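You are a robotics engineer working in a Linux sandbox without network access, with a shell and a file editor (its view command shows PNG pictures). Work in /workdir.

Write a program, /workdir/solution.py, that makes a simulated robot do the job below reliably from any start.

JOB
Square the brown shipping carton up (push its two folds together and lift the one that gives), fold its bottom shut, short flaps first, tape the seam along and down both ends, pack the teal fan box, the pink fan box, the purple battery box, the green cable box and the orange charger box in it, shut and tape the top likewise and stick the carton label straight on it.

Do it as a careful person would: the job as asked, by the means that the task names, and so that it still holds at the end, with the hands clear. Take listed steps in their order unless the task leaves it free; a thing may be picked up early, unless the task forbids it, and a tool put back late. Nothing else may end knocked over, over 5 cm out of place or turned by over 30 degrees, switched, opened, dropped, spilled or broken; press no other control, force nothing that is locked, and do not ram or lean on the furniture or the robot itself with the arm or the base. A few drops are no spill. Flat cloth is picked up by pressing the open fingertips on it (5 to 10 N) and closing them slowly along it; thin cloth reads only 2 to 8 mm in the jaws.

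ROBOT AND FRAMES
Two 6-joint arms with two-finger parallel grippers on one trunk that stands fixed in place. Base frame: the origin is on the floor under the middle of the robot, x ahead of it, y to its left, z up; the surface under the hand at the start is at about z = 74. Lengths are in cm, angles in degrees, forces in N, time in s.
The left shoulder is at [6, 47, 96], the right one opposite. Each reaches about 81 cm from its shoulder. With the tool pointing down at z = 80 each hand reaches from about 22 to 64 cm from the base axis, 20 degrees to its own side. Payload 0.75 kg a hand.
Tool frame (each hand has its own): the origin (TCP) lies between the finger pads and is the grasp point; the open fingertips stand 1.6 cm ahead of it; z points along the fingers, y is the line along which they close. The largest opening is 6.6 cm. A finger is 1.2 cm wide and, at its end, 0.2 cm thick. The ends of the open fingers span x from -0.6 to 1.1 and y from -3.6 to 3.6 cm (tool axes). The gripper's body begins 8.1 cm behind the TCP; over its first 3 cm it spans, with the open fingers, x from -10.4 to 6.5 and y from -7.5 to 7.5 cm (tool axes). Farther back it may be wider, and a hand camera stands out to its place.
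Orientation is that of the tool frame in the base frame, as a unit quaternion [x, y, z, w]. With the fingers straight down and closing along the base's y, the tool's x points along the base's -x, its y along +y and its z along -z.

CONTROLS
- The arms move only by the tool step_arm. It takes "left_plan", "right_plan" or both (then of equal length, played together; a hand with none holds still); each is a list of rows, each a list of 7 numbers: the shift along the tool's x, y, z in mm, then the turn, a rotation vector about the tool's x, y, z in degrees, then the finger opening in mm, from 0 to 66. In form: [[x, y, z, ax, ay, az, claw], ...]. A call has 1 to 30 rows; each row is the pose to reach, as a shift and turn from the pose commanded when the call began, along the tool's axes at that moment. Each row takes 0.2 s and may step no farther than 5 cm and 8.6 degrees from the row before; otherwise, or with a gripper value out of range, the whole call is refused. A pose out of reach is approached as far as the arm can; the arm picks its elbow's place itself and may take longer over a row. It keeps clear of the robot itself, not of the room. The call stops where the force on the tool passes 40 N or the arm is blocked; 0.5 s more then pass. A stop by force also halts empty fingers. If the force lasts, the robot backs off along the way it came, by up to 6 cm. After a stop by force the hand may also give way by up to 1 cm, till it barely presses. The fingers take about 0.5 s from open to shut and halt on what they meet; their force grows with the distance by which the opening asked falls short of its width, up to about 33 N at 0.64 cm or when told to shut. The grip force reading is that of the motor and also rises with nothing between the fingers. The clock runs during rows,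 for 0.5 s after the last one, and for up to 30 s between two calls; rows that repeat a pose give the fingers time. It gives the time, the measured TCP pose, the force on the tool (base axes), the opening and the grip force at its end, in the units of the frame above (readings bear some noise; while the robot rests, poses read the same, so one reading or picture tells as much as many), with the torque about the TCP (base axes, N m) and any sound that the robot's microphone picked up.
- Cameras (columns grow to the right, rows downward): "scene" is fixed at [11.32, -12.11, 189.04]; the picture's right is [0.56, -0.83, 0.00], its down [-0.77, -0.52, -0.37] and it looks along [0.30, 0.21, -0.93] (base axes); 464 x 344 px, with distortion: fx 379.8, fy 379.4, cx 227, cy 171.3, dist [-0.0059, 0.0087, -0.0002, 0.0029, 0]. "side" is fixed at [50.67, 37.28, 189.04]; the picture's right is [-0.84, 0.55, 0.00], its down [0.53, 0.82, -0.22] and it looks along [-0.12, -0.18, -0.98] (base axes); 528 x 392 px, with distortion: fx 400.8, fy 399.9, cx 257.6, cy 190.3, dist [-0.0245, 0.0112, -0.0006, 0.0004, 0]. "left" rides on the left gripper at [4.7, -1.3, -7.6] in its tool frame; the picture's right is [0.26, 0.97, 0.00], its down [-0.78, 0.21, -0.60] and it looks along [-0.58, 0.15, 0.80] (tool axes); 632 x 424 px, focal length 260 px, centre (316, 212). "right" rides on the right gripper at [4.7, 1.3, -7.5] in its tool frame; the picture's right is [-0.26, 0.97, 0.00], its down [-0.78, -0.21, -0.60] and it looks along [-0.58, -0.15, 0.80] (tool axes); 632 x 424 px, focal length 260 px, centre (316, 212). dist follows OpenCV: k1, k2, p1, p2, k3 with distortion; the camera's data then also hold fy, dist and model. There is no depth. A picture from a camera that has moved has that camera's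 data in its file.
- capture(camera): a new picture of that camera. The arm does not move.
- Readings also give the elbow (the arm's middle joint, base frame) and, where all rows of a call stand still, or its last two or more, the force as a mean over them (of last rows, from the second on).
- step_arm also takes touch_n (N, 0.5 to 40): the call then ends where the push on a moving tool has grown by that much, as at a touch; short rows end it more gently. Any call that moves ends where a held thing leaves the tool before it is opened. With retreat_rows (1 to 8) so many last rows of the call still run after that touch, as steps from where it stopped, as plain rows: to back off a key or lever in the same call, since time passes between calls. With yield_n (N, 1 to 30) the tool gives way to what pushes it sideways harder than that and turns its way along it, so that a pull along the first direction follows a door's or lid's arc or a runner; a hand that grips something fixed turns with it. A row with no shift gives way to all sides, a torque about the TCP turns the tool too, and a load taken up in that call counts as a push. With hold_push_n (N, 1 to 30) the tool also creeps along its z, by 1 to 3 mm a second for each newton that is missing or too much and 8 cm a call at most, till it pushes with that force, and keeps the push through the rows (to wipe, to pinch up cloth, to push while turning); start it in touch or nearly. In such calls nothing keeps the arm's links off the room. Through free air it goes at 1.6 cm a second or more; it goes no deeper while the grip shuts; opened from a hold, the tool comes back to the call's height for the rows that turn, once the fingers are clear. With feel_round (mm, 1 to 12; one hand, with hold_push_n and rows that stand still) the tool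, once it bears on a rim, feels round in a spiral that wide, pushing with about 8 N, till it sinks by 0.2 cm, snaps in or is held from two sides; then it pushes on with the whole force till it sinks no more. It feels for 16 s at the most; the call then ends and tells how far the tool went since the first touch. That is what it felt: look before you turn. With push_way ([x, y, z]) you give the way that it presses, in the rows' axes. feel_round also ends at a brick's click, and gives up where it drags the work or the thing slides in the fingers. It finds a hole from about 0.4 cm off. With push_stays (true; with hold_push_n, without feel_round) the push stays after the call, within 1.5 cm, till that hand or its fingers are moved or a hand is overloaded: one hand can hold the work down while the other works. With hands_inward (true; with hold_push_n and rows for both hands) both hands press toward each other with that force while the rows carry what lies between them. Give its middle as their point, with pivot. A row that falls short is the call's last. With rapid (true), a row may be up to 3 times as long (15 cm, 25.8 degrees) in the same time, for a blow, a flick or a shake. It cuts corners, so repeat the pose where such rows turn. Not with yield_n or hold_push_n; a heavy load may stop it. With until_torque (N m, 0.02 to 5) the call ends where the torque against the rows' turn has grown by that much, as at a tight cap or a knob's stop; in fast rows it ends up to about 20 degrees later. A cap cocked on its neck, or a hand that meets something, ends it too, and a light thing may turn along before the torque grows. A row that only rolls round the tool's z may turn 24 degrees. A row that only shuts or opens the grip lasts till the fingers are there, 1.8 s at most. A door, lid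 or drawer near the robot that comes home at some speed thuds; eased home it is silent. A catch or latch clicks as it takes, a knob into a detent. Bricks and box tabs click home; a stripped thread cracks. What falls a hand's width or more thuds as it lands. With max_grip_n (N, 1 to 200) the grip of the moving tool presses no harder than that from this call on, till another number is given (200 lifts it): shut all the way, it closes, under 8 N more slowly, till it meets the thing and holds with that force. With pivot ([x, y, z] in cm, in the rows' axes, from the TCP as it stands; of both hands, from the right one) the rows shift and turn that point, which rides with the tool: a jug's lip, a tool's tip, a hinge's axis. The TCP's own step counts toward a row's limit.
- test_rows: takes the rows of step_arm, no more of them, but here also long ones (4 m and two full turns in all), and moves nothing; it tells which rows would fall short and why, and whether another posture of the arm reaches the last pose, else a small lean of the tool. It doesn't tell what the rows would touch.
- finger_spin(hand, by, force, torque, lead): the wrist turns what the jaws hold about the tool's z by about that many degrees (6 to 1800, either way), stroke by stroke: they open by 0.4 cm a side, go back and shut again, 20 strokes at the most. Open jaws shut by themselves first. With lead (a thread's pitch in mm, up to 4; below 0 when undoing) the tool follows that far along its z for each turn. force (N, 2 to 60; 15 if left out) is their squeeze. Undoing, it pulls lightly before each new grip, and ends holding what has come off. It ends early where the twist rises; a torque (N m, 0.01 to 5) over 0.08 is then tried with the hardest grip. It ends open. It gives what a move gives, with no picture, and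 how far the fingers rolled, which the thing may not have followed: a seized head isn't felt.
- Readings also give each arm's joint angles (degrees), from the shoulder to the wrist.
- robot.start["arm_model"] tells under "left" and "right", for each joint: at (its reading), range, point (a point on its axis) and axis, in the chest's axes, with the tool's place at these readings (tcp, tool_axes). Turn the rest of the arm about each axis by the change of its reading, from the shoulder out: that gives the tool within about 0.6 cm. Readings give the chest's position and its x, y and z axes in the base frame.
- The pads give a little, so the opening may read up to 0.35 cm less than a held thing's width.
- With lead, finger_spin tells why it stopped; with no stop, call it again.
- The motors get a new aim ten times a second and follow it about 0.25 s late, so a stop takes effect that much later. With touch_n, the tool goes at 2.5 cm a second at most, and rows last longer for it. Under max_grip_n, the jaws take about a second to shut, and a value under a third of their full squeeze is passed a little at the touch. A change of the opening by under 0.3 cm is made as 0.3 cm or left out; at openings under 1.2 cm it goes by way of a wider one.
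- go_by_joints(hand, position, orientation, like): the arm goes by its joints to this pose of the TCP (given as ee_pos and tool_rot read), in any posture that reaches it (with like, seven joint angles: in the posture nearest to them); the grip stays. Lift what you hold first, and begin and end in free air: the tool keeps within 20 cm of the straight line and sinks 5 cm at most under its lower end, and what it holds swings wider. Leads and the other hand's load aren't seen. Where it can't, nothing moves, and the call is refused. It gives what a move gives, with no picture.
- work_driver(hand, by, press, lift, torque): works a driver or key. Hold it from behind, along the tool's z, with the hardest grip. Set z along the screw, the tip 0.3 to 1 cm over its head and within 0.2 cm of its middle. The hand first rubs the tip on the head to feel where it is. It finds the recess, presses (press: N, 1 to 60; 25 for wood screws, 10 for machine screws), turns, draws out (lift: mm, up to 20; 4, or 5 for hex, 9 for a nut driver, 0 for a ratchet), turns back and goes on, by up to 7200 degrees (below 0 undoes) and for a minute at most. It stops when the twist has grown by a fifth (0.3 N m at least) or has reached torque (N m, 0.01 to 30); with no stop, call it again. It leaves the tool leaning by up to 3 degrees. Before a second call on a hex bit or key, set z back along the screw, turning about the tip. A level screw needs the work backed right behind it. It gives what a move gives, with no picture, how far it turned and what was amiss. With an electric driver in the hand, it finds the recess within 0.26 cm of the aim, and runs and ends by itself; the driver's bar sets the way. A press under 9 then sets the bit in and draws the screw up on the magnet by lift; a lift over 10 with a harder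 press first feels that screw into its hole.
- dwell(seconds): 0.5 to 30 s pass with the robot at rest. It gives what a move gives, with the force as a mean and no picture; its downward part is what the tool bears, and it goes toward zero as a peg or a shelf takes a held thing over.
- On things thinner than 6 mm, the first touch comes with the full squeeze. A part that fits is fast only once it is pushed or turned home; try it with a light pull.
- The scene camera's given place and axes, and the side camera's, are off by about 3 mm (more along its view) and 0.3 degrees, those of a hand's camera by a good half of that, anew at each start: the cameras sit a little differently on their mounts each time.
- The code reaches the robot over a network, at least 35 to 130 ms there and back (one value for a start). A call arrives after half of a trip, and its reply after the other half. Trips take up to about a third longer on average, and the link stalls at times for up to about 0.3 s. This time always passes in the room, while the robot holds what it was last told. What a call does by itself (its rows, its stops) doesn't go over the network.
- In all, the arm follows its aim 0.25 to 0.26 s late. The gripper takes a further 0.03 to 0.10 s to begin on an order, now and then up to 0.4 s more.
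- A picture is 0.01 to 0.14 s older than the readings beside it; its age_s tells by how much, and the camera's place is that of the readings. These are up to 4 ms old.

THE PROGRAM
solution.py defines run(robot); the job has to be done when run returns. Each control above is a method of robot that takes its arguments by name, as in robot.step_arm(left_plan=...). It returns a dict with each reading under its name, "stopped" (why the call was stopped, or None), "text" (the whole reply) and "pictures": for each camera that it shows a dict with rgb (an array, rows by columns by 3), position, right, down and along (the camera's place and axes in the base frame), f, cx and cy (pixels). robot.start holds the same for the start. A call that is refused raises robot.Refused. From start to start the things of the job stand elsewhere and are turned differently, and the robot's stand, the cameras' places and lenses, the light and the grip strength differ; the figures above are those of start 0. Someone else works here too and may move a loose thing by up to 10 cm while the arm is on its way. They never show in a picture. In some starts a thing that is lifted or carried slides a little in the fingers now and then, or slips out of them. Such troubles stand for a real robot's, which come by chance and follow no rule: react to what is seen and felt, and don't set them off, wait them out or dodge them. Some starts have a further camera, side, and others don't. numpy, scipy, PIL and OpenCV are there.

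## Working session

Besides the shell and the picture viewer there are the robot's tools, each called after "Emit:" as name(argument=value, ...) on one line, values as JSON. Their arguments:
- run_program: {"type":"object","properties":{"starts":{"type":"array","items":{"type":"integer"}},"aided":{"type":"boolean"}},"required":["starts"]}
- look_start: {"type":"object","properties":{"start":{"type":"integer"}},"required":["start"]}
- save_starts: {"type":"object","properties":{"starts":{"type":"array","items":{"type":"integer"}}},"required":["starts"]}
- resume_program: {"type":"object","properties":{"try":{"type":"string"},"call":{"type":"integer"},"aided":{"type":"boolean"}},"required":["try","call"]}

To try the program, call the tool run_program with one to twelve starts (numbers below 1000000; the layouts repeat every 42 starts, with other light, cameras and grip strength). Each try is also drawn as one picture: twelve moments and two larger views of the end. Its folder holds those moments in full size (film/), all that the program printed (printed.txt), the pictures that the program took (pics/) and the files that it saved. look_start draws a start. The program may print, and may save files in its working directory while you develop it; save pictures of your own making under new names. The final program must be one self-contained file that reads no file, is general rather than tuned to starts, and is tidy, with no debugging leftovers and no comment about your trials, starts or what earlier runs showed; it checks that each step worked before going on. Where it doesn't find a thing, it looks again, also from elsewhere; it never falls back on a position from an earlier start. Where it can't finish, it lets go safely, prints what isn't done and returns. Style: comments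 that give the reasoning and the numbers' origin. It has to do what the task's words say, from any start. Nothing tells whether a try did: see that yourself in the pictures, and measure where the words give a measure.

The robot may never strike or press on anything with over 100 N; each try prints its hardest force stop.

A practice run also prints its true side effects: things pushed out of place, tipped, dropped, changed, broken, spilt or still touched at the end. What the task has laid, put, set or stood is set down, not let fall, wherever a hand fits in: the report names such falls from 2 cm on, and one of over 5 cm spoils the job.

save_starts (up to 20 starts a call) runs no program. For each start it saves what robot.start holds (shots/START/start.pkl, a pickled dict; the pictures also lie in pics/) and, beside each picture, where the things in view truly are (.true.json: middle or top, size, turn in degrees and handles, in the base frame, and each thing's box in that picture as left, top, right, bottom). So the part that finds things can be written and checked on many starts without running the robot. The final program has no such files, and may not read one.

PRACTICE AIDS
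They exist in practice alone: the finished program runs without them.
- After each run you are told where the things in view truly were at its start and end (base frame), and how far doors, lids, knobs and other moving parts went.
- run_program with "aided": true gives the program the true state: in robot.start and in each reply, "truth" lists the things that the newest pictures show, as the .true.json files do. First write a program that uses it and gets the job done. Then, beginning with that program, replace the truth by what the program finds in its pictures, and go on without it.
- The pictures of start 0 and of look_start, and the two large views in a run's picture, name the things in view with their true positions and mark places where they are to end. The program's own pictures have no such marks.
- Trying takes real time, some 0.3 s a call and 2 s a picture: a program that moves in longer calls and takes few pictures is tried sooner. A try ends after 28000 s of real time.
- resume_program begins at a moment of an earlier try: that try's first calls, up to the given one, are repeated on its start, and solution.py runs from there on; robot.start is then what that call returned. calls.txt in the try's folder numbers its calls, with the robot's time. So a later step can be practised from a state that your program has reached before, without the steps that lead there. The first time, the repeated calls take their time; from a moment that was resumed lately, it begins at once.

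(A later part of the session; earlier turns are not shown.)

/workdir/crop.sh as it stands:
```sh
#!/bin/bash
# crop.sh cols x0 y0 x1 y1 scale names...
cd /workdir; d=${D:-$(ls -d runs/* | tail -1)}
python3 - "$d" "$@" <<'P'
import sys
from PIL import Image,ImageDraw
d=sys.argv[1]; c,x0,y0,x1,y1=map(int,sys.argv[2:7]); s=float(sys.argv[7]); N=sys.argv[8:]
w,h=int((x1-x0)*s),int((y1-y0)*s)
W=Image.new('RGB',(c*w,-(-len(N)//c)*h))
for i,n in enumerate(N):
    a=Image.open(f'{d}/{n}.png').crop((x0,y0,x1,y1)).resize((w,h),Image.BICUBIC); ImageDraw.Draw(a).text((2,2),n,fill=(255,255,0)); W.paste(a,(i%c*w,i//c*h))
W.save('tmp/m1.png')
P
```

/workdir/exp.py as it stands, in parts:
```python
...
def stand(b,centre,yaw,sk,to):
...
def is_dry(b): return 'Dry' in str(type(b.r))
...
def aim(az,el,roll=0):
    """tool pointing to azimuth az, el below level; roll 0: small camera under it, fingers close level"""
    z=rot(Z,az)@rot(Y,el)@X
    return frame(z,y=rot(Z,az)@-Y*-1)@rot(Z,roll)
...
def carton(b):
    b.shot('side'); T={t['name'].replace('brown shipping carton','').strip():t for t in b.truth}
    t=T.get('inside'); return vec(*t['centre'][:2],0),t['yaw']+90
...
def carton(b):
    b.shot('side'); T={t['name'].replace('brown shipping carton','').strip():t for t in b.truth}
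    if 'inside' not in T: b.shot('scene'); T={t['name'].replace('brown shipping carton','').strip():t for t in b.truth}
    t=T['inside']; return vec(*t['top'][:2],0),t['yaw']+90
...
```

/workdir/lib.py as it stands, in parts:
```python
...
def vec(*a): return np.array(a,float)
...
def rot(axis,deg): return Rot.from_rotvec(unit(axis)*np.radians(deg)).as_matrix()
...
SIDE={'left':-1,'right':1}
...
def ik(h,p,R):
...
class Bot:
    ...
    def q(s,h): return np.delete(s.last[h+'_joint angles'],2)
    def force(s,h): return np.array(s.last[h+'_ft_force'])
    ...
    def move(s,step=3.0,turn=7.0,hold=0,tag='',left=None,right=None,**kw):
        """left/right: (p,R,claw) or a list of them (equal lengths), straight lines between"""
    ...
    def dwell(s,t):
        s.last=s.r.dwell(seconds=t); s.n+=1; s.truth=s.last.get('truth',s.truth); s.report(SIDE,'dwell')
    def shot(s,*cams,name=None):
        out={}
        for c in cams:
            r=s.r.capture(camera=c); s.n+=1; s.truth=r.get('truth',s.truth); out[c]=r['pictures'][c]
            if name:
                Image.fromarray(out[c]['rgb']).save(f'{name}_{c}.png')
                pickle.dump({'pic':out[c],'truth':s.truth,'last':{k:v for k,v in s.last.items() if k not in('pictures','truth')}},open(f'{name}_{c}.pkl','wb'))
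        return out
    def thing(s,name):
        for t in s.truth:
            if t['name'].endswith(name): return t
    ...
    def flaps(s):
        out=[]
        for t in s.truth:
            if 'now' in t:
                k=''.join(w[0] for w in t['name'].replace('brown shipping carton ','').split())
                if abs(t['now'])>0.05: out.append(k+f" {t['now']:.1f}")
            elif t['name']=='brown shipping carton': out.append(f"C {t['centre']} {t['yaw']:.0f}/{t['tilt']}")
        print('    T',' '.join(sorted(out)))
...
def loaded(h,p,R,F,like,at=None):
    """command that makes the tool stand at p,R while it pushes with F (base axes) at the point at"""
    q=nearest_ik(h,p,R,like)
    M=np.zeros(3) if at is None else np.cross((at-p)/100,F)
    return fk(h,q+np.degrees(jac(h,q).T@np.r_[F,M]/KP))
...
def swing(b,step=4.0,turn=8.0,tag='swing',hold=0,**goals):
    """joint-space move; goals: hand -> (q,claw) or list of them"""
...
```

Emit:
resume_program(try="055_start13", call=157, aided=true)

```text
start 13: the program ran to its end; ended at 271 s after 37 calls; force stops 2, the hardest at 46 N; side effects: none; picture: runs/056_start13/film.png
truly, at the start (base frame, cm): brown shipping carton middle [31.7, 21.4, 74.2], turned -85.0 degrees; teal fan box middle [54.3, 35.9, 77.3], turned 176.0 degrees; brown shipping carton inside top [27.3, 21.0, 83.3], turned -85.0 degrees; pink fan box middle [52.5, 50.7, 77.3], turned -108.0 degrees; purple battery box middle [24.6, 47.3, 75.2], turned 79.0 degrees; green cable box middle [35.6, 38.8, 75.2], turned -166.0 degrees; orange charger box middle [32.9, 48.0, 75.7], turned -128.0 degrees; carton label middle [59.6, -34.6, 81.5], turned -96.0 degrees; brown shipping carton back wall middle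 [33.1, 3.4, 75.2], turned to 178.0 degrees (shut 90.0, open 0.0); brown shipping carton back bottom flap middle [23.5, 2.7, 75.2], turned to 0.0 degrees (shut 90.0, open 0.0); brown shipping carton right wall middle [33.4, -0.1, 74.5], turned to 2.0 degrees (shut 90.0, open 0.0); brown shipping carton right bottom flap middle [24.2, -0.8, 74.5], turned to -0.0 degrees (shut 90.0, open 0.0); brown shipping carton back top flap middle [42.7, 4.2, 75.2], turned to 0.0 degrees (shut 90.0, open 0.0); brown shipping carton right top flap middle [42.6, 0.7, 74.5], turned to -0.0 degrees (shut 90.0, open 0.0); brown shipping carton front bottom flap middle [22.1, 20.6, 74.2], turned to 0.0 degrees (shut 90.0, open 0.0); brown shipping carton left wall middle [31.4, 24.9, 74.9], turned to 2.0 degrees (shut 90.0, open 0.0)
truly, at the end (base frame, cm): brown shipping carton middle [45.9, 6.2, 88.1], turned 92.0 degrees; teal fan box middle [54.7, 35.8, 77.3], turned 177.0 degrees; brown shipping carton inside top [36.7, 5.8, 92.6], turned 92.0 degrees; pink fan box middle [52.5, 50.7, 77.3], turned -108.0 degrees; purple battery box middle [24.6, 47.3, 75.2], turned 79.0 degrees; green cable box middle [35.6, 38.8, 75.2], turned -166.0 degrees; orange charger box middle [32.9, 48.0, 75.7], turned -128.0 degrees; carton label middle [59.6, -34.6, 81.5], turned -96.0 degrees; brown shipping carton left wall middle [37.2, -6.7, 88.1], turned to 89.2 degrees (shut 90.0, open 0.0); brown shipping carton right wall middle [36.2, 18.6, 88.1], turned to 89.2 degrees (shut 90.0, open 0.0); brown shipping carton left bottom flap middle [37.1, -2.2, 92.8], turned to 89.8 degrees (shut 90.0, open 0.0); brown shipping carton right bottom flap middle [36.4, 14.1, 92.8], turned to 89.8 degrees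 (shut 90.0, open 0.0); brown shipping carton back bottom flap middle [32.1, 5.9, 93.2], turned to 90.0 degrees (shut 90.0, open 0.0); brown shipping carton left top flap middle [37.2, -6.7, 78.9], turned to -0.1 degrees (shut 90.0, open 0.0); brown shipping carton front bottom flap middle [41.3, 6.0, 93.2], turned to 90.1 degrees (shut 90.0, open 0.0); brown shipping carton back wall middle [27.5, 5.7, 88.1], turned to 90.8 degrees (shut 90.0, open 0.0)
truly, parts that move: brown shipping carton back wall turns from 90 (shut) to 0 (open) degrees: 178 at the start, 90.7 to 178 on the way, 90.8 at the end; brown shipping carton back bottom flap turns from 90 (shut) to 0 (open) degrees: 0 at the start, 0 to 90.2 on the way, 90 at the end; brown shipping carton right wall turns from 90 (shut) to 0 (open) degrees: 2 at the start, 2 to 89.3 on the way, 89.2 at the end; brown shipping carton right bottom flap turns from 90 (shut) to 0 (open) degrees: -0 at the start, -0 to 90 on the way, 89.8 at the end; brown shipping carton back top flap turns from 90 (shut) to 0 (open) degrees: 0 at the start, 0 to 3.7 on the way, 0.4 at the end; brown shipping carton right top flap turns from 90 (shut) to 0 (open) degrees: -0 at the start, -0 to 0.1 on the way, 0.1 at the end; brown shipping carton front bottom flap turns from 90 (shut) to 0 (open) degrees: 0 at the start, 0 to 90.2 on the way, 90.1 at the end; brown shipping carton left wall turns from 90 (shut) to 0 (open) degrees: 2 at the start, 2 to 89.2 on the way, 89.2 at the end
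0 0] F[1 -0 -3] op 6.6/0 R p[34.1 -11.3 97.8] e[0.1 -0.5 -0.4] r[0 -0 -0] F[1 2 -2] op 6.6/0
[30.5  3.7  0. ] 180.0
    T bbf 90.1 bw 90.8 fbf 90.2 lbf 89.9 lw 89.2 rbf 89.9 rw 89.2
#14 swing L p[30.5 24.0 102.4] e[0.0 0.0 0.4] r[-1 -1 -0] F[4 -2 -1] op 6.6/0 R p[30.5 -16.6 102.2] e[0.0 -0.1 0.2] r[1 -1 0] F[4 3 -1] op 6.6/0
#15  L p[30.9 20.8 88.2] e[0.4 -0.2 1.0] r[-1 -2 0] F[2 -0 1] op 6.6/0 R p[30.9 -13.3 88.4] e[0.4 0.2 1.1] r[1 -2 0] F[0 0 1] op 6.6/0
#16  L p[31.0 18.3 87.9] e[1.2 1.8 0.2] r[0 -2 2] F[-4 21 1] op 6.6/0 R p[30.9 -10.7 87.9] e[1.4 -1.7 0.1] r[-1 -2 -1] F[-3 -20 1] op 6.6/0
    T C [40.0, 4.1, 88.2] 91/90 bbf 90.1 fbf 90.2 lbf 89.9 lw 89.2 rbf 89.9 rw 89.2
#19  L p[31.0 18.3 92.7] e[1.3 1.8 -0.7] r[1 -2 2] F[-1 15 -4] op 6.6/0 R p[30.9 -10.8 92.5] e[1.4 -1.8 -1.0] r[-1 -2 -1] F[0 -15 -4] op 6.6/0
    T C [40.0, 3.8, 88.4] 91/90 bbf 90.1 fbf 90.2 lbf 89.9 lw 89.2 rbf 89.9 rw 89.2
#22  L p[30.7 18.5 93.4] e[1.2 0.9 1.0] r[-1 -0 3] F[-3 16 9] op 6.5/0 R p[31.6 -9.9 94.4] e[2.3 -1.3 1.8] r[3 0 -4] F[-2 -18 14] op 6.4/0
    T C [42.0, 5.3, 88.1] 95/90 bbf 90.1 fbf 90.1 lbf 89.9 lw 89.2 rbf 89.9 rw 89.2
#25  L p[31.8 19.1 92.7] e[0.5 0.9 0.3] r[-1 2 1] F[-4 14 1] op 6.5/0 R p[32.8 -9.0 93.5] e[1.8 -1.3 1.0] r[2 -0 -3] F[-3 -14 8] op 6.5/0
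    T C [45.2, 5.7, 87.7] 94/89 bbf 90.0 bw 90.8 lbf 89.9 ltf -0.1 lw 89.2 rbf 89.9 rtf 0.1 rw 89.2
#28  L p[32.2 19.3 94.3] e[0.9 0.6 0.9] r[-1 -1 1] F[3 6 6] op 6.6/0 R p[32.4 -7.7 93.7] e[1.6 -1.1 0.2] r[0 -1 -2] F[4 -8 1] op 6.6/0
    T C [45.6, 6.2, 88.1] 92/90 bbf 90.0 fbf 90.1 lbf 89.9 ltf -0.1 lw 89.2 rbf 89.9 rtf 0.1 rw 89.2
#31  L p[33.8 19.6 94.1] e[2.5 0.9 12.7] r[-4 -0 6] F[-1 1 3] op 6.6/1 R p[34.0 -7.9 93.4] e[3.0 -1.4 11.8] r[2 -1 -5] F[-1 -3 4] op 6.6/0 STOP
    {'stopped in row 5 (left hand)': 'the force on the tool passed its limit at 46 N (the readings are from after the stop); the'}
    T C [47.2, 6.2, 87.9] 92/90 bbf 90.0 bw 90.8 lbf 89.9 ltf -0.1 lw 89.2 rbf 89.8 rtf 0.1 rw 89.2
#34  L p[32.9 21.4 87.8] e[0.9 -1.9 6.3] r[-2 -1 1] F[1 1 -4] op 6.6/0 R p[34.8 -8.2 93.2] e[2.8 3.1 11.7] r[9 1 -6] F[1 -0 2] op 6.6/0 STOP
    {'stopped in row 8 (right hand)': 'the force on the tool passed its limit at 40 N (the readings are from after the stop); the'}
#35  L p[31.9 28.2 99.1] e[-0.1 -0.1 0.1] r[-0 -0 0] F[-0 -1 -3] op 6.6/0 R p[32.1 -16.1 98.7] e[0.1 0.2 -0.3] r[-0 -1 0] F[3 3 -1] op 6.6/0
    T C [45.9, 6.2, 88.1] 92/90 bbf 90.0 fbf 90.1 lbf 89.8 ltf -0.1 lw 89.2 rbf 89.8 rtf 0.1 rw 89.2
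```

```bash
cd /workdir; ./crop.sh 4 20 20 300 260 1.2 f0_scene f1_scene f60_scene f120_scene; cp tmp/m1.png tmp/m2.png; ./crop.sh 4 90 110 370 350 1.2 f0_side f1_side f60_side f120_side;  python3 - <<'P'
from PIL import Image
a=Image.open('tmp/m2.png');b=Image.open('tmp/m1.png')
W=Image.new('RGB',(max(a.width,b.width),a.height+b.height));W.paste(a,(0,0));W.paste(b,(0,a.height));W.save('tmp/m1.png')
P
head -14 runs/056_start13/printed.txt | cut -c1-200; sed -n 170,177p runs/056_start13/calls.txt
```

```text
#1  R p[30.9 -25.3 101.9] e[-0.1 -0.3 -0.1] r[1 -0 0] F[-2 -1 -2] op 5.6/0
#2  L p[31.6 16.2 92.7] e[0.1 -0.2 1.0] r[-1 -1 -0] F[1 0 2] op 6.6/0 R p[30.9 -17.2 92.7] e[-0.0 -0.0 1.0] r[1 -1 0] F[-1 0 2] op 6.6/0
#3  L p[24.4 13.8 92.5] e[-0.3 0.4 0.3] r[0 -1 -1] F[-6 8 -1] op 6.6/0 R p[43.8 -5.5 92.7] e[2.5 -2.0 0.7] r[1 -1 -2] F[-3 -9 -0] op 6.6/0
#4  L p[27.2 17.4 98.2] e[-0.1 0.2 -0.1] r[0 -1 0] F[-0 -1 -3] op 6.6/0 R p[41.1 -9.3 98.1] e[0.4 -0.2 -0.2] r[-0 -0 0] F[6 3 0] op 6.6/0
[35.3  5.4  0. ] 46.0
#6  L p[44.8 14.8 93.2] e[0.3 -0.2 1.5] r[-1 -1 -0] F[1 -0 3] op 6.6/0 R p[26.3 -4.0 92.8] e[0.2 0.1 1.0] r[1 -1 -0] F[1 -0 2] op 6.6/0
#7  L p[26.9 11.4 92.5] e[-0.4 0.4 0.3] r[0 -1 -1] F[-5 9 -1] op 6.6/0 R p[41.2 -3.2 92.8] e[2.6 -2.1 0.7] r[0 -2 -3] F[-2 -10 -0] op 6.6/0
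#8  L p[28.8 14.2 98.2] e[-0.1 0.2 -0.0] r[0 -1 -0] F[0 0 -1] op 6.6/0 R p[39.3 -6.1 98.1] e[0.2 -0.1 -0.2] r[-0 -0 0] F[6 4 1] op 6.6/0
[36.5  6.3  0. ] 134.0
#10  L p[48.9 17.8 93.2] e[0.3 -0.1 1.4] r[-1 -1 0] F[1 -0 2] op 6.6/0 R p[24.7 -5.3 92.8] e[0.3 0.0 1.0] r[1 -1 -0] F[-0 1 2] op 6.6/0
#11  L p[34.6 17.9 92.1] e[1.2 1.1 0.0] r[0 -2 -0] F[5 6 -0] op 6.6/0 R p[34.0 -10.0 92.4] e[0.8 -1.2 0.3] r[-0 -2 -0] F[-4 -11 0] op 6.6/0
#12  L p[34.0 19.1 98.2] e[-0.0 0.3 -0.1] r[-1 0 0] F[1 -0 -3] op 6.6/0 R p[34.1 -11.3 97.8] e[0.1 -0.5 -0.4] r[0 -0 -0] F[1 2 -2] op 6.6/0
[30.5  3.7  0. ] 180.0
    T bbf 90.1 bw 90.8 fbf 90.2 lbf 89.9 lw 89.2 rbf 89.9 rw 89.2
170 245.2 s capture
171 250.4 s step_arm
172 252.4 s step_arm
173 254.4 s step_arm
174 254.4 s capture
175 254.6 s capture
176 256.2 s step_arm
177 256.3 s capture
```

View /workdir/tmp/m1.png

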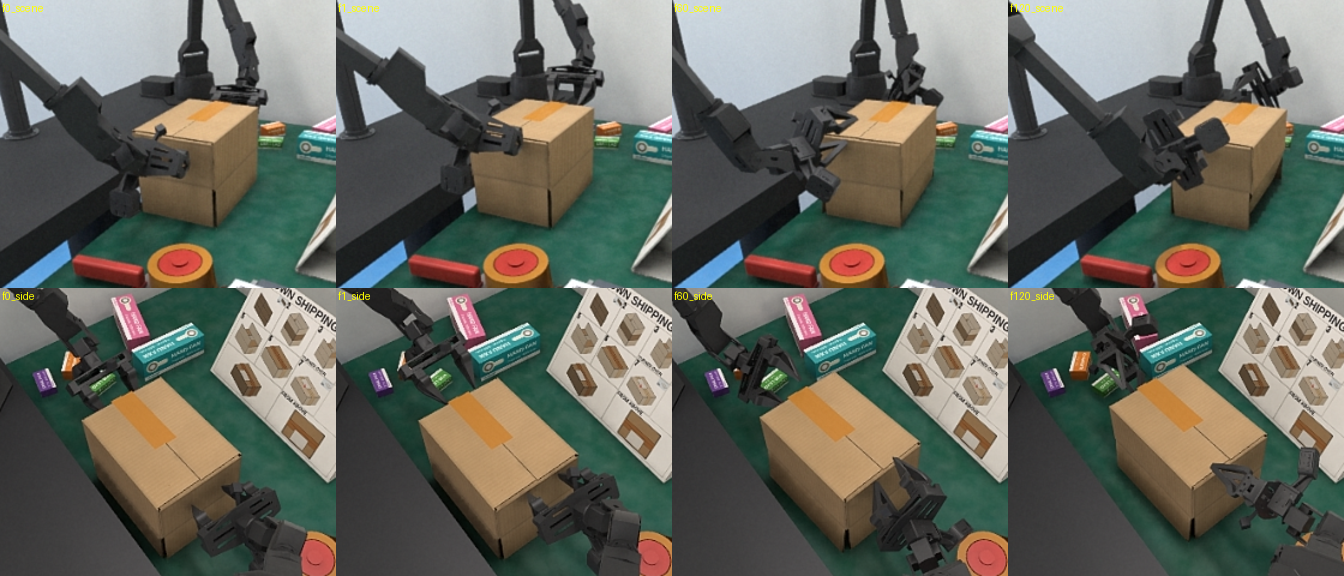

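```bash
cd /workdir; cat > solution.py <<'E'
import sys
sys.path.insert(0,'/workdir')
from exp import *
def run(robot):
    b=Bot(robot); b.quiet=True
    def z(tag):
        c,yaw=carton(b); t=b.thing('shipping carton') or b.thing('back wall')
        print(tag,t['centre'],c,yaw,[b.pose(h)[0] for h in SIDE],[b.force(h) for h in SIDE]); return c
    def pose(h,c,zz,el,out,f=0,claw=66):
        N=-SIDE[h]*Y; R=aim(90*SIDE[h],el,180)
        tip=vec(c[0],c[1],zz)+N*(12.9+out); p=tip-1.7*R[:,2]
        if f: p,R=loaded(h,p,R,-N*f,b.q(h),tip)
        return p,R,claw
    c=vec(30.5,3.7,0)
    b.move(**{h:pose(h,c,86.5,35,0) for h in SIDE})
    b.move(**{h:pose(h,c,86.5,35,0) for h in SIDE},hold=6,hold_push_n=12,hands_inward=True,sync=True); z('inward')
    b.move(**{h:(b.cmd[h][0]+Z*4,) for h in SIDE},step=0.8,hold_push_n=12,hands_inward=True,sync=True); z('lift')
    b.dwell(2); z('later')
    for el,f,claw in ((35,20,66),(10,10,66),(10,10,0),(60,10,66)):
        b.move(**{h:pose(h,c,88,el,3,0,claw) for h in SIDE},step=1,hold=2); c=z('free')
        b.move(**{h:pose(h,c,87,el,-0.5,f,claw) for h in SIDE},step=1,hold=1)
        b.move(**{h:pose(h,c,91,el,-0.5,f,claw) for h in SIDE},step=1); z(f'el {el} f {f} claw {claw}')
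        b.dwell(2); z('later')
        b.move(**{h:pose(h,c,87,el,-0.5,f,claw) for h in SIDE},step=1)
E
```

```text
(no output)
```

Emit:
resume_program(try="056_start13", call=172, aided=true)

```text
start 13: the program ran to its end; ended at 299 s after 39 calls; force stops 1, the hardest at 43 N; side effects: set carton right is still touched; set carton left is still touched; picture: runs/057_start13/film.png
truly, at the start (base frame, cm): brown shipping carton middle [31.7, 21.4, 74.2], turned -85.0 degrees; teal fan box middle [54.3, 35.9, 77.3], turned 176.0 degrees; brown shipping carton inside top [27.3, 21.0, 83.3], turned -85.0 degrees; pink fan box middle [52.5, 50.7, 77.3], turned -108.0 degrees; purple battery box middle [24.6, 47.3, 75.2], turned 79.0 degrees; green cable box middle [35.6, 38.8, 75.2], turned -166.0 degrees; orange charger box middle [32.9, 48.0, 75.7], turned -128.0 degrees; carton label middle [59.6, -34.6, 81.5], turned -96.0 degrees; brown shipping carton back wall middle [33.1, 3.4, 75.2], turned to 178.0 degrees (shut 90.0, open 0.0); brown shipping carton back bottom flap middle [23.5, 2.7, 75.2], turned to 0.0 degrees (shut 90.0, open 0.0); brown shipping carton right wall middle [33.4, -0.1, 74.5], turned to 2.0 degrees (shut 90.0, open 0.0); brown shipping carton right bottom flap middle [24.2, -0.8, 74.5], turned to -0.0 degrees (shut 90.0, open 0.0); brown shipping carton back top flap middle [42.7, 4.2, 75.2], turned to 0.0 degrees (shut 90.0, open 0.0); brown shipping carton right top flap middle [42.6, 0.7, 74.5], turned to -0.0 degrees (shut 90.0, open 0.0); brown shipping carton front bottom flap middle [22.1, 20.6, 74.2], turned to 0.0 degrees (shut 90.0, open 0.0); brown shipping carton left wall middle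 [31.4, 24.9, 74.9], turned to 2.0 degrees (shut 90.0, open 0.0)
truly, at the end (base frame, cm): brown shipping carton middle [42.1, 3.7, 88.1], turned 91.0 degrees; teal fan box middle [54.7, 35.8, 77.3], turned 177.0 degrees; brown shipping carton inside top [32.9, 3.5, 92.6], turned 91.0 degrees; pink fan box middle [52.5, 50.7, 77.3], turned -108.0 degrees; purple battery box middle [24.6, 47.3, 75.2], turned 79.0 degrees; green cable box middle [35.6, 38.8, 75.2], turned -166.0 degrees; orange charger box middle [32.9, 48.0, 75.7], turned -128.0 degrees; carton label middle [59.6, -34.6, 81.5], turned -96.0 degrees; brown shipping carton left wall middle [33.1, -9.0, 88.1], turned to 89.2 degrees (shut 90.0, open 0.0); brown shipping carton left bottom flap middle [33.1, -4.5, 92.8], turned to 89.7 degrees (shut 90.0, open 0.0); brown shipping carton right bottom flap middle [32.7, 11.8, 92.8], turned to 89.7 degrees (shut 90.0, open 0.0); brown shipping carton left top flap middle [33.1, -9.0, 78.9], turned to 0.0 degrees (shut 90.0, open 0.0); brown shipping carton front bottom flap middle [37.5, 3.6, 93.2], turned to 90.0 degrees (shut 90.0, open 0.0); brown shipping carton back bottom flap middle [28.3, 3.7, 93.2], turned to 89.8 degrees (shut 90.0, open 0.0); brown shipping carton back wall middle [23.7, 3.6, 88.1], turned to 90.8 degrees (shut 90.0, open 0.0); brown shipping carton front top flap middle [42.2, 3.7, 78.5], turned to -0.8 degrees (shut 90.0, open 0.0)
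truly, parts that move: brown shipping carton back wall turns from 90 (shut) to 0 (open) degrees: 178 at the start, 90.7 to 178 on the way, 90.8 at the end; brown shipping carton back bottom flap turns from 90 (shut) to 0 (open) degrees: 0 at the start, 0 to 90.2 on the way, 89.8 at the end; brown shipping carton right wall turns from 90 (shut) to 0 (open) degrees: 2 at the start, 2 to 89.3 on the way, 89.2 at the end; brown shipping carton right bottom flap turns from 90 (shut) to 0 (open) degrees: -0 at the start, -0 to 90 on the way, 89.7 at the end; brown shipping carton back top flap turns from 90 (shut) to 0 (open) degrees: 0 at the start, 0 to 0.4 on the way, 0.4 at the end; brown shipping carton right top flap turns from 90 (shut) to 0 (open) degrees: -0 at the start, -0 to -0 on the way, -0 at the end; brown shipping carton front bottom flap turns from 90 (shut) to 0 (open) degrees: 0 at the start, 0 to 90.2 on the way, 90 at the end; brown shipping carton left wall turns from 90 (shut) to 0 (open) degrees: 2 at the start, 2 to 89.3 on the way, 89.2 at the end
ater [40.0, 4.0, 88.1] [30.9  3.7  0. ] 182.0 [array([31.41, 18.22, 91.09]), array([ 31.84, -10.91,  90.67])] [array([ 0. , 15.1, -4.3]), array([  2. , -13.9,  -2.7])]
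free [40.0, 4.0, 88.1] [30.9  3.7  0. ] 182.0 [array([29.99, 19.27, 90.3 ]), array([ 29.64, -11.89,  90.  ])] [array([ 0.2, -1.1,  2.3]), array([ 3.4,  2.2, -2.4])]
#10  L p[30.9 18.3 88.3] e[1.5 2.9 -0.6] r[3 -2 2] F[1 1 -1] op 6.6/0 R p[31.5 -10.7 89.3] e[2.6 -2.8 0.3] r[-1 -2 -3] F[0 -0 -1] op 6.6/0 STOP
    {'stopped in row 7 (left hand)': 'the force on the tool passed its limit at 43 N (the readings are from after the stop); the'}
el 35 f 20 claw 66 [40.0, 4.0, 88.1] [30.8  3.7  0. ] 182.0 [array([30.89, 18.14, 91.52]), array([ 31.14, -10.84,  90.97])] [array([-2.2, 28.6, -4. ]), array([  1.3, -27.8,  -4.2])]
later [40.0, 4.0, 88.1] [30.8  3.7  0. ] 182.0 [array([30.94, 18.12, 91.62]), array([ 31.16, -10.84,  91.13])] [array([-3. , 29.2, -2.3]), array([  2.3, -28.3,  -3.2])]
free [39.7, 3.9, 88.1] [30.6  3.8  0. ] 181.0 [array([30.97, 21.02, 88.81]), array([ 30.75, -13.51,  88.73])] [array([ 1.2, -0.5,  2. ]), array([ 1.1, -0.2,  2.4])]
el 10 f 10 claw 66 [41.0, 4.1, 91.2] [31.8  3.7  0. ] 182.0 [array([30.88, 18.08, 91.14]), array([ 31.03, -10.5 ,  90.95])] [array([ 2.7, 12.4, -5.7]), array([  3.7, -12.6,  -3.9])]
later [40.9, 4.1, 91.2] [31.8  3.7  0. ] 182.0 [array([30.86, 18.08, 91.22]), array([ 30.98, -10.51,  90.96])] [array([ 1.1, 13.2, -5.1]), array([  2.3, -11.5,  -3.7])]
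free [43.3, 4.2, 88.1] [34.1  3.8  0. ] 182.0 [array([30.68, 21.11, 88.25]), array([ 30.33, -13.55,  87.85])] [array([ 3.4, -1.4, -3.1]), array([ 2.5,  1.7, -4.4])]
el 10 f 10 claw 0 [45.3, 4.2, 91.1] [36.2  3.8  0. ] 183.0 [array([34.31, 17.87, 91.06]), array([ 34.2 , -10.24,  90.88])] [array([ 2.9,  9.7, -4.7]), array([ 2.9, -8.2, -4.4])]
later [45.3, 4.2, 91.1] [36.1  3.7  0. ] 183.0 [array([34.26, 17.85, 91.06]), array([ 34.17, -10.25,  90.89])] [array([ 1.2,  8.6, -3.7]), array([ 2.4, -7. , -3.7])]
free [42.2, 4.1, 88.1] [33.1  3.9  0. ] 182.0 [array([33.69, 20.78, 89.  ]), array([ 33.63, -13.13,  88.63])] [array([ 0.1,  0. , -2.9]), array([ 0.5,  0.8, -2.9])]
el 60 f 10 claw 66 [42.2, 3.7, 88.1] [33.   3.6  0. ] 181.0 [array([33.58, 18.41, 91.7 ]), array([ 33.4 , -10.43,  91.1 ])] [array([-0.8, 19.4, -2.8]), array([  1. , -16.9,  -3.9])]
later [42.1, 3.7, 88.2] [33.   3.6  0. ] 181.0 [array([33.6 , 18.36, 91.8 ]), array([ 33.44, -10.47,  91.19])] [array([ 0.4, 18.9, -3.8]), array([  0.3, -17.9,  -3. ])]
```

```bash
cd /workdir; cat > solution.py <<'E'
import sys
sys.path.insert(0,'/workdir')
from exp import *
def run(robot):
    b=Bot(robot); b.quiet=True
    def z(tag=None):
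        c,yaw=carton(b); t=b.thing('inside')
        if tag: print(tag,round(t['top'][2]-92.6,1),c[:2],yaw,[round(b.force(h)[1]) for h in SIDE])
        return c
    def pose(h,c,zz,el,out,f=0,claw=66,roll=180):
        N=-SIDE[h]*Y; R=aim(90*SIDE[h],el,roll)
        tip=vec(c[0],c[1],zz)+N*(12.9+out); p=tip-1.7*R[:,2]
        if f: p,R=loaded(h,p,R,-N*f,b.q(h),tip)
        return p,R,claw
    c=vec(30.5,3.7,0)
    for roll,tests in ((180,((18,8,66),(26,8,66),(35,4,66),(35,8,0))),(0,((10,8,66),(20,8,66),(30,8,66),(45,8,66),(45,8,0)))):
        if roll==0: swing(b,**{h:(ik(h,*pose(h,c,92,20,4,0,66,0)[:2])[0],66) for h in SIDE})
        for el,f,claw in tests:
            b.move(**{h:pose(h,c,88,el,3,0,claw,roll) for h in SIDE},step=1.5,hold=1); c=z()
            b.move(**{h:pose(h,c,87,el,-0.3,f,claw,roll) for h in SIDE},step=1,hold=1)
            b.move(**{h:pose(h,c,91,el,-0.3,f,claw,roll) for h in SIDE},step=1,hold=3); z(f'roll {roll} el {el} f {f} claw {claw}')
            b.move(**{h:pose(h,c,87,el,-0.3,f,claw,roll) for h in SIDE},step=1.5)
        b.move(**{h:pose(h,c,92,20,4,0,66,roll) for h in SIDE},step=1.5)
E
```

```text
(no output)
```

Emit:
resume_program(try="056_start13", call=172, aided=true)

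```text
start 13: the program ran to its end; ended at 319 s after 57 calls; force stops 0; side effects: none; picture: runs/058_start13/film.png
truly, at the start (base frame, cm): brown shipping carton middle [31.7, 21.4, 74.2], turned -85.0 degrees; teal fan box middle [54.3, 35.9, 77.3], turned 176.0 degrees; brown shipping carton inside top [27.3, 21.0, 83.3], turned -85.0 degrees; pink fan box middle [52.5, 50.7, 77.3], turned -108.0 degrees; purple battery box middle [24.6, 47.3, 75.2], turned 79.0 degrees; green cable box middle [35.6, 38.8, 75.2], turned -166.0 degrees; orange charger box middle [32.9, 48.0, 75.7], turned -128.0 degrees; carton label middle [59.6, -34.6, 81.5], turned -96.0 degrees; brown shipping carton back wall middle [33.1, 3.4, 75.2], turned to 178.0 degrees (shut 90.0, open 0.0); brown shipping carton back bottom flap middle [23.5, 2.7, 75.2], turned to 0.0 degrees (shut 90.0, open 0.0); brown shipping carton right wall middle [33.4, -0.1, 74.5], turned to 2.0 degrees (shut 90.0, open 0.0); brown shipping carton right bottom flap middle [24.2, -0.8, 74.5], turned to -0.0 degrees (shut 90.0, open 0.0); brown shipping carton back top flap middle [42.7, 4.2, 75.2], turned to 0.0 degrees (shut 90.0, open 0.0); brown shipping carton right top flap middle [42.6, 0.7, 74.5], turned to -0.0 degrees (shut 90.0, open 0.0); brown shipping carton front bottom flap middle [22.1, 20.6, 74.2], turned to 0.0 degrees (shut 90.0, open 0.0); brown shipping carton left wall middle [31.4, 24.9, 74.9], turned to 2.0 degrees (shut 90.0, open 0.0)
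truly, at the end (base frame, cm): brown shipping carton middle [40.9, 3.9, 88.1], turned 91.0 degrees; teal fan box middle [54.7, 35.8, 77.3], turned 177.0 degrees; brown shipping carton inside top [31.7, 3.8, 92.6], turned 91.0 degrees; pink fan box middle [52.5, 50.7, 77.3], turned -108.0 degrees; purple battery box middle [24.6, 47.3, 75.2], turned 79.0 degrees; green cable box middle [35.6, 38.8, 75.2], turned -166.0 degrees; orange charger box middle [32.9, 48.0, 75.7], turned -128.0 degrees; carton label middle [59.6, -34.6, 81.5], turned -96.0 degrees; brown shipping carton right wall middle [31.5, 16.6, 88.1], turned to 89.2 degrees (shut 90.0, open 0.0); brown shipping carton left wall middle [31.9, -8.8, 88.1], turned to 89.2 degrees (shut 90.0, open 0.0); brown shipping carton right bottom flap middle [31.5, 12.0, 92.8], turned to 89.7 degrees (shut 90.0, open 0.0); brown shipping carton left bottom flap middle [31.9, -4.2, 92.8], turned to 89.7 degrees (shut 90.0, open 0.0); brown shipping carton right top flap middle [31.5, 16.6, 78.9], turned to -0.0 degrees (shut 90.0, open 0.0); brown shipping carton left top flap middle [31.9, -8.8, 78.9], turned to -0.0 degrees (shut 90.0, open 0.0); brown shipping carton front bottom flap middle [36.3, 3.8, 93.2], turned to 90.0 degrees (shut 90.0, open 0.0); brown shipping carton back bottom flap middle [27.1, 3.9, 93.2], turned to 89.8 degrees (shut 90.0, open 0.0)
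truly, parts that move: brown shipping carton back wall turns from 90 (shut) to 0 (open) degrees: 178 at the start, 178 to 178 on the way, 178 at the end; brown shipping carton back bottom flap turns from 90 (shut) to 0 (open) degrees: 0 at the start, 0 to 90.1 on the way, 89.8 at the end; brown shipping carton right wall turns from 90 (shut) to 0 (open) degrees: 2 at the start, 2 to 89.2 on the way, 89.2 at the end; brown shipping carton right bottom flap turns from 90 (shut) to 0 (open) degrees: -0 at the start, -0 to 89.9 on the way, 89.7 at the end; brown shipping carton back top flap turns from 90 (shut) to 0 (open) degrees: 0 at the start, 0 to 0 on the way, 0 at the end; brown shipping carton right top flap turns from 90 (shut) to 0 (open) degrees: -0 at the start, -0 to -0 on the way, -0 at the end; brown shipping carton front bottom flap turns from 90 (shut) to 0 (open) degrees: 0 at the start, 0 to 90.2 on the way, 90 at the end; brown shipping carton left wall turns from 90 (shut) to 0 (open) degrees: 2 at the start, 2 to 89.2 on the way, 89.2 at the end
roll 180 el 18 f 8 claw 66 1.4 [30.5  3.9] 183.0 [11, -9]
roll 180 el 26 f 8 claw 66 0.0 [30.8  3.8] 182.0 [14, -13]
roll 180 el 35 f 4 claw 66 0.0 [30.8  3.8] 182.0 [9, -8]
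roll 180 el 35 f 8 claw 0 0.0 [30.5  3.9] 182.0 [10, -10]
roll 0 el 10 f 8 claw 66 3.2 [31.3  3.7] 182.0 [8, -6]
roll 0 el 20 f 8 claw 66 1.4 [31.7  4. ] 182.0 [8, -8]
roll 0 el 30 f 8 claw 66 0.0 [31.9  3.8] 182.0 [8, -8]
roll 0 el 45 f 8 claw 66 0.0 [31.8  3.8] 181.0 [12, -10]
roll 0 el 45 f 8 claw 0 0.0 [31.7  3.8] 181.0 [9, -9]
```

```bash
cd /workdir; cat >> exp.py <<'E'
def lay_over(b,c,yaw,to,peek):
    g=vec(-5,0,0.6)
    def pose(h,cc,yw,z,th,out=0,f=0):
        C=rot(Z,yw); N=-SIDE[h]*C@Y
        R=C@rot(Y,th-45)@aim(90*SIDE[h],0)
        tip=vec(cc[0],cc[1],z)+C@rot(Y,th)@g+N*(12.9+out); p=tip-1.6*R[:,2]
        if f: p,R=loaded(h,p,R,-N*f,like[h],tip)
        return p,R,66
    swing(b,**{h:(ik(h,*pose(h,c,yaw,96,0,4)[:2])[0],66) for h in SIDE})
    b.move(**{h:[pose(h,c,yaw,87.4,0,3)] for h in SIDE},step=2.5)
    like={h:b.q(h) for h in SIDE}
    b.move(**{h:pose(h,c,yaw,87.6,0,-0.3,10) for h in SIDE},step=0.8,hold=1); peek('f0')
    b.move(**{h:pose(h,c,yaw,91,0,-0.3,10) for h in SIDE},step=1.2); peek('f1')
    zc=lambda a:74+14.05*np.cos(np.radians(a))+9.35*np.sin(np.radians(a))+3
    b.move(**{h:[pose(h,c+(to-c)*min(1,a/40),yaw*(1-a/90),zc(a),a,-0.3,10) for a in np.linspace(0,90,16)[1:]] for h in SIDE},step=2,turn=7); peek('f2')
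    b.move(**{h:pose(h,to,0,82.3,90,-0.3,10) for h in SIDE},step=1,hold=1); peek('f3')
    b.move(**{h:pose(h,to,0,83,90,3) for h in SIDE},step=1.2)
    b.move(**{h:pose(h,to,0,98,90,6) for h in SIDE}); peek('f4')
E
cat > solution.py <<'E'
import sys
sys.path.insert(0,'/workdir')
from exp import *
def run(robot):
    b=Bot(robot); b.quiet=False
    def peek(n,cams=('scene','side')):
        b.shot(*cams,name=n); b.flaps()
    lay_over(b,vec(30.5,3.7,0),0,vec(38,5,0),peek)
    t=b.thing('shipping carton')
    c=vec(*t['centre'][:2],83.3) if not is_dry(b) else vec(38,5,83.3)
    yaw=(t['yaw']+180)%180-90 if not is_dry(b) else 0
    print(t)
    stand(b,c,yaw,0,(33,7)); peek('s')
E
python3 dry.py 056_start13 12 2>&1 | cut -c1-200 | tail
```

```text
call 10 left ['3:lim[  20.   15.  140.  107.   83. -178.]'] 1 [37.45 18.03 91.33]
call 10 right ['3:lim[  36.   20.  132.  121.   74. -177.]'] 1 [37.18 -8.28 91.11]
call 25 left ['16:lim[  47.    2.   91.  177.  -83. -132.]', '17:lim[  45.    5.   87. -180.  -88. -135.]'] 4 [ 37.49  19.59 100.95]
call 25 right ['16:lim[  59.   26.   57.  176.  -94. -121.]', '17:lim[  56.   30.   51.  180.  -99. -123.]'] 7 [ 37.6   -5.79 100.65]
call 26 left ['0:lim[  34.   26.   68. -165. -107. -144.]', '1:lim[  34.   26.   68. -165. -106. -144.]'] 5 [37.49 19.58 99.4 ]
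call 26 right ['0:reach', '1:reach'] 5 [37.6  -5.79 99.1 ]
call 27 left ['0:lim[  34.   26.   70. -165. -105. -145.]', '1:lim[  34.   26.   70. -165. -105. -145.]'] 3 [37.49 19.58 99.4 ]
call 27 right ['0:reach', '1:reach'] 3 [37.6  -5.79 99.1 ]
call 28 right ['0:reach', '1:reach'] 4 [ 36.6   -5.78 104.1 ]
dry ok 30 calls 40 s; last call of runs/056_start13 194 270.5 s capture
```

Emit:
resume_program(try="056_start13", call=170, aided=true)

```text
start 13: the program crashed; ended at 273 s after 26 calls; force stops 1, the hardest at 44 N; side effects: none; picture: runs/059_start13/film.png
truly, at the start (base frame, cm): brown shipping carton middle [31.7, 21.4, 74.2], turned -85.0 degrees; teal fan box middle [54.3, 35.9, 77.3], turned 176.0 degrees; brown shipping carton inside top [27.3, 21.0, 83.3], turned -85.0 degrees; pink fan box middle [52.5, 50.7, 77.3], turned -108.0 degrees; purple battery box middle [24.6, 47.3, 75.2], turned 79.0 degrees; green cable box middle [35.6, 38.8, 75.2], turned -166.0 degrees; orange charger box middle [32.9, 48.0, 75.7], turned -128.0 degrees; carton label middle [59.6, -34.6, 81.5], turned -96.0 degrees; brown shipping carton back wall middle [33.1, 3.4, 75.2], turned to 178.0 degrees (shut 90.0, open 0.0); brown shipping carton back bottom flap middle [23.5, 2.7, 75.2], turned to 0.0 degrees (shut 90.0, open 0.0); brown shipping carton right wall middle [33.4, -0.1, 74.5], turned to 2.0 degrees (shut 90.0, open 0.0); brown shipping carton right bottom flap middle [24.2, -0.8, 74.5], turned to -0.0 degrees (shut 90.0, open 0.0); brown shipping carton back top flap middle [42.7, 4.2, 75.2], turned to 0.0 degrees (shut 90.0, open 0.0); brown shipping carton right top flap middle [42.6, 0.7, 74.5], turned to -0.0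 degrees (shut 90.0, open 0.0); brown shipping carton front bottom flap middle [22.1, 20.6, 74.2], turned to 0.0 degrees (shut 90.0, open 0.0); brown shipping carton left wall middle [31.4, 24.9, 74.9], turned to 2.0 degrees (shut 90.0, open 0.0)
truly, at the end (base frame, cm): brown shipping carton middle [41.5, 4.2, 79.2], turned 89.0 degrees; teal fan box middle [54.7, 35.8, 77.3], turned 177.0 degrees; pink fan box middle [52.5, 50.7, 77.3], turned -108.0 degrees; purple battery box middle [24.6, 47.3, 75.2], turned 79.0 degrees; green cable box middle [35.6, 38.8, 75.2], turned -166.0 degrees; orange charger box middle [32.9, 48.0, 75.7], turned -128.0 degrees; carton label middle [59.6, -34.6, 81.5], turned -96.0 degrees; brown shipping carton front top flap middle [41.5, 4.2, 88.9], turned to 0.6 degrees (shut 90.0, open 0.0); brown shipping carton left top flap middle [50.5, -8.5, 88.5], turned to -0.0 degrees (shut 90.0, open 0.0); brown shipping carton right top flap middle [50.8, 16.8, 88.5], turned to 1.2 degrees (shut 90.0, open 0.0); brown shipping carton left wall middle [50.5, -8.5, 79.2], turned to 89.3 degrees (shut 90.0, open 0.0); red tape gun middle [39.3, -28.8, 76.9], turned 6.0 degrees; brown shipping carton right wall middle [50.8, 16.9, 79.2], turned to 89.3 degrees (shut 90.0, open 0.0); brown shipping carton left bottom flap middle [50.5, -3.9, 74.6], turned to 89.9 degrees (shut 90.0, open 0.0); brown shipping carton front bottom flap middle [46.1, 4.2, 74.2], turned to 90.1 degrees (shut 90.0, open 0.0); brown shipping carton right bottom flap middle [50.8, 12.3, 74.6], turned to 89.9 degrees (shut 90.0, open 0.0)
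truly, parts that move: brown shipping carton back wall turns from 90 (shut) to 0 (open) degrees: 178 at the start, 90.7 to 178 on the way, 90.7 at the end; brown shipping carton back bottom flap turns from 90 (shut) to 0 (open) degrees: 0 at the start, 0 to 90.2 on the way, 90 at the end; brown shipping carton right wall turns from 90 (shut) to 0 (open) degrees: 2 at the start, 2 to 89.3 on the way, 89.3 at the end; brown shipping carton right bottom flap turns from 90 (shut) to 0 (open) degrees: -0 at the start, -0 to 90 on the way, 89.9 at the end; brown shipping carton back top flap turns from 90 (shut) to 0 (open) degrees: 0 at the start, -1 to 0.4 on the way, -0.5 at the end; brown shipping carton right top flap turns from 90 (shut) to 0 (open) degrees: -0 at the start, -0 to 1.4 on the way, 1.2 at the end; brown shipping carton front bottom flap turns from 90 (shut) to 0 (open) degrees: 0 at the start, 0 to 90.2 on the way, 90.1 at the end; brown shipping carton left wall turns from 90 (shut) to 0 (open) degrees: 2 at the start, 2 to 89.3 on the way, 89.3 at the end
ow 5 (right hand)': 'the force on the tool passed its limit at 44 N (the readings are from after the stop); the'}
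#21  L p[25.7 17.6 93.3] e[0.4 1.4 2.5] r[3 -28 -62] F[2 -2 -2] op 5.5/0 R p[26.1 -9.8 92.8] e[1.3 -1.4 2.0] r[-5 -30 68] F[2 2 -5] op 5.5/0
    {'right hand out of reach, approached as far as the arm can': 'row 7 (row 7: joint 4 at its end (1 is at the shoulder); short by 0.3 cm and 6.0 degrees)'}
#22  L p[25.7 17.3 93.4] e[-5.9 1.2 5.6] r[3 -28 -62] F[-1 3 1] op 5.5/0 R p[26.1 -9.8 92.8] e[-5.1 -1.3 5.0] r[-5 -30 68] F[1 1 -4] op 5.5/0
    {'right hand out of reach, approached as far as the arm can': 'row 1 (row 1: joint 4 at its end (1 is at the shoulder); short by 0.6 cm and 7.0 degrees)'}
#23  L p[25.6 17.2 93.2] e[-6.0 1.1 5.4] r[3 -27 -62] F[-1 1 -1] op 0.0/26 R p[26.2 -9.9 92.7] e[0.1 -0.1 -0.0] r[0 0 -1] F[2 1 -4] op 0.0/24
#24  L p[25.6 17.2 93.2] e[-6.0 1.1 3.4] r[3 -27 -63] F[-1 -1 -5] op 0.0/26 R p[26.4 -10.0 92.6] e[-4.8 -1.5 2.8] r[-5 -29 68] F[1 1 -5] op 0.0/25
    {'right hand out of reach, approached as far as the arm can': 'row 2 (row 2: joint 4 at its end (1 is at the shoulder); short by 0.3 cm and 5.0 degrees)'}
#25  L p[26.0 17.5 93.3] e[-6.8 -1.8 -11.1] r[-31 -81 -61] F[3 -1 -5] op 0.0/26 R p[26.5 -10.1 92.6] e[-6.3 -4.8 -11.8] r[32 -81 66] F[0 1 -4] op 0.0/24
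    {'right hand out of reach, approached as far as the arm can': 'row 1 (row 1: joint 4 at its end (1 is at the shoulder); short by 0.5 cm and 5.0 degrees)'}
Traceback (most recent call last):
  File "solution.py", line 13, in run
    stand(b,c,yaw,0,(33,7)); peek('s')
    ~~~~~^^^^^^^^^^^^^^^^^^
  File "/workdir/exp.py", line 84, in stand
    b.move(**{h:[w[h] for w in way] for h in SIDE},step=2,turn=5)
    ~~~~~~^^^^^^^^^^^^^^^^^^^^^^^^^^^^^^^^^^^^^^^^^^^^^^^^^^^^^^^
  File "/workdir/lib.py", line 133, in move
    return s.play(paths,tag,**kw)
           ~~~~~~^^^^^^^^^^^^^^^^
  File "/workdir/lib.py", line 108, in play
    s.last=s.r.step_arm(**plans,**kw); s.n+=1
           ~~~~~~~~~~~~^^^^^^^^^^^^^^
Refused: row 1 steps farther than a row can; nothing moved
```

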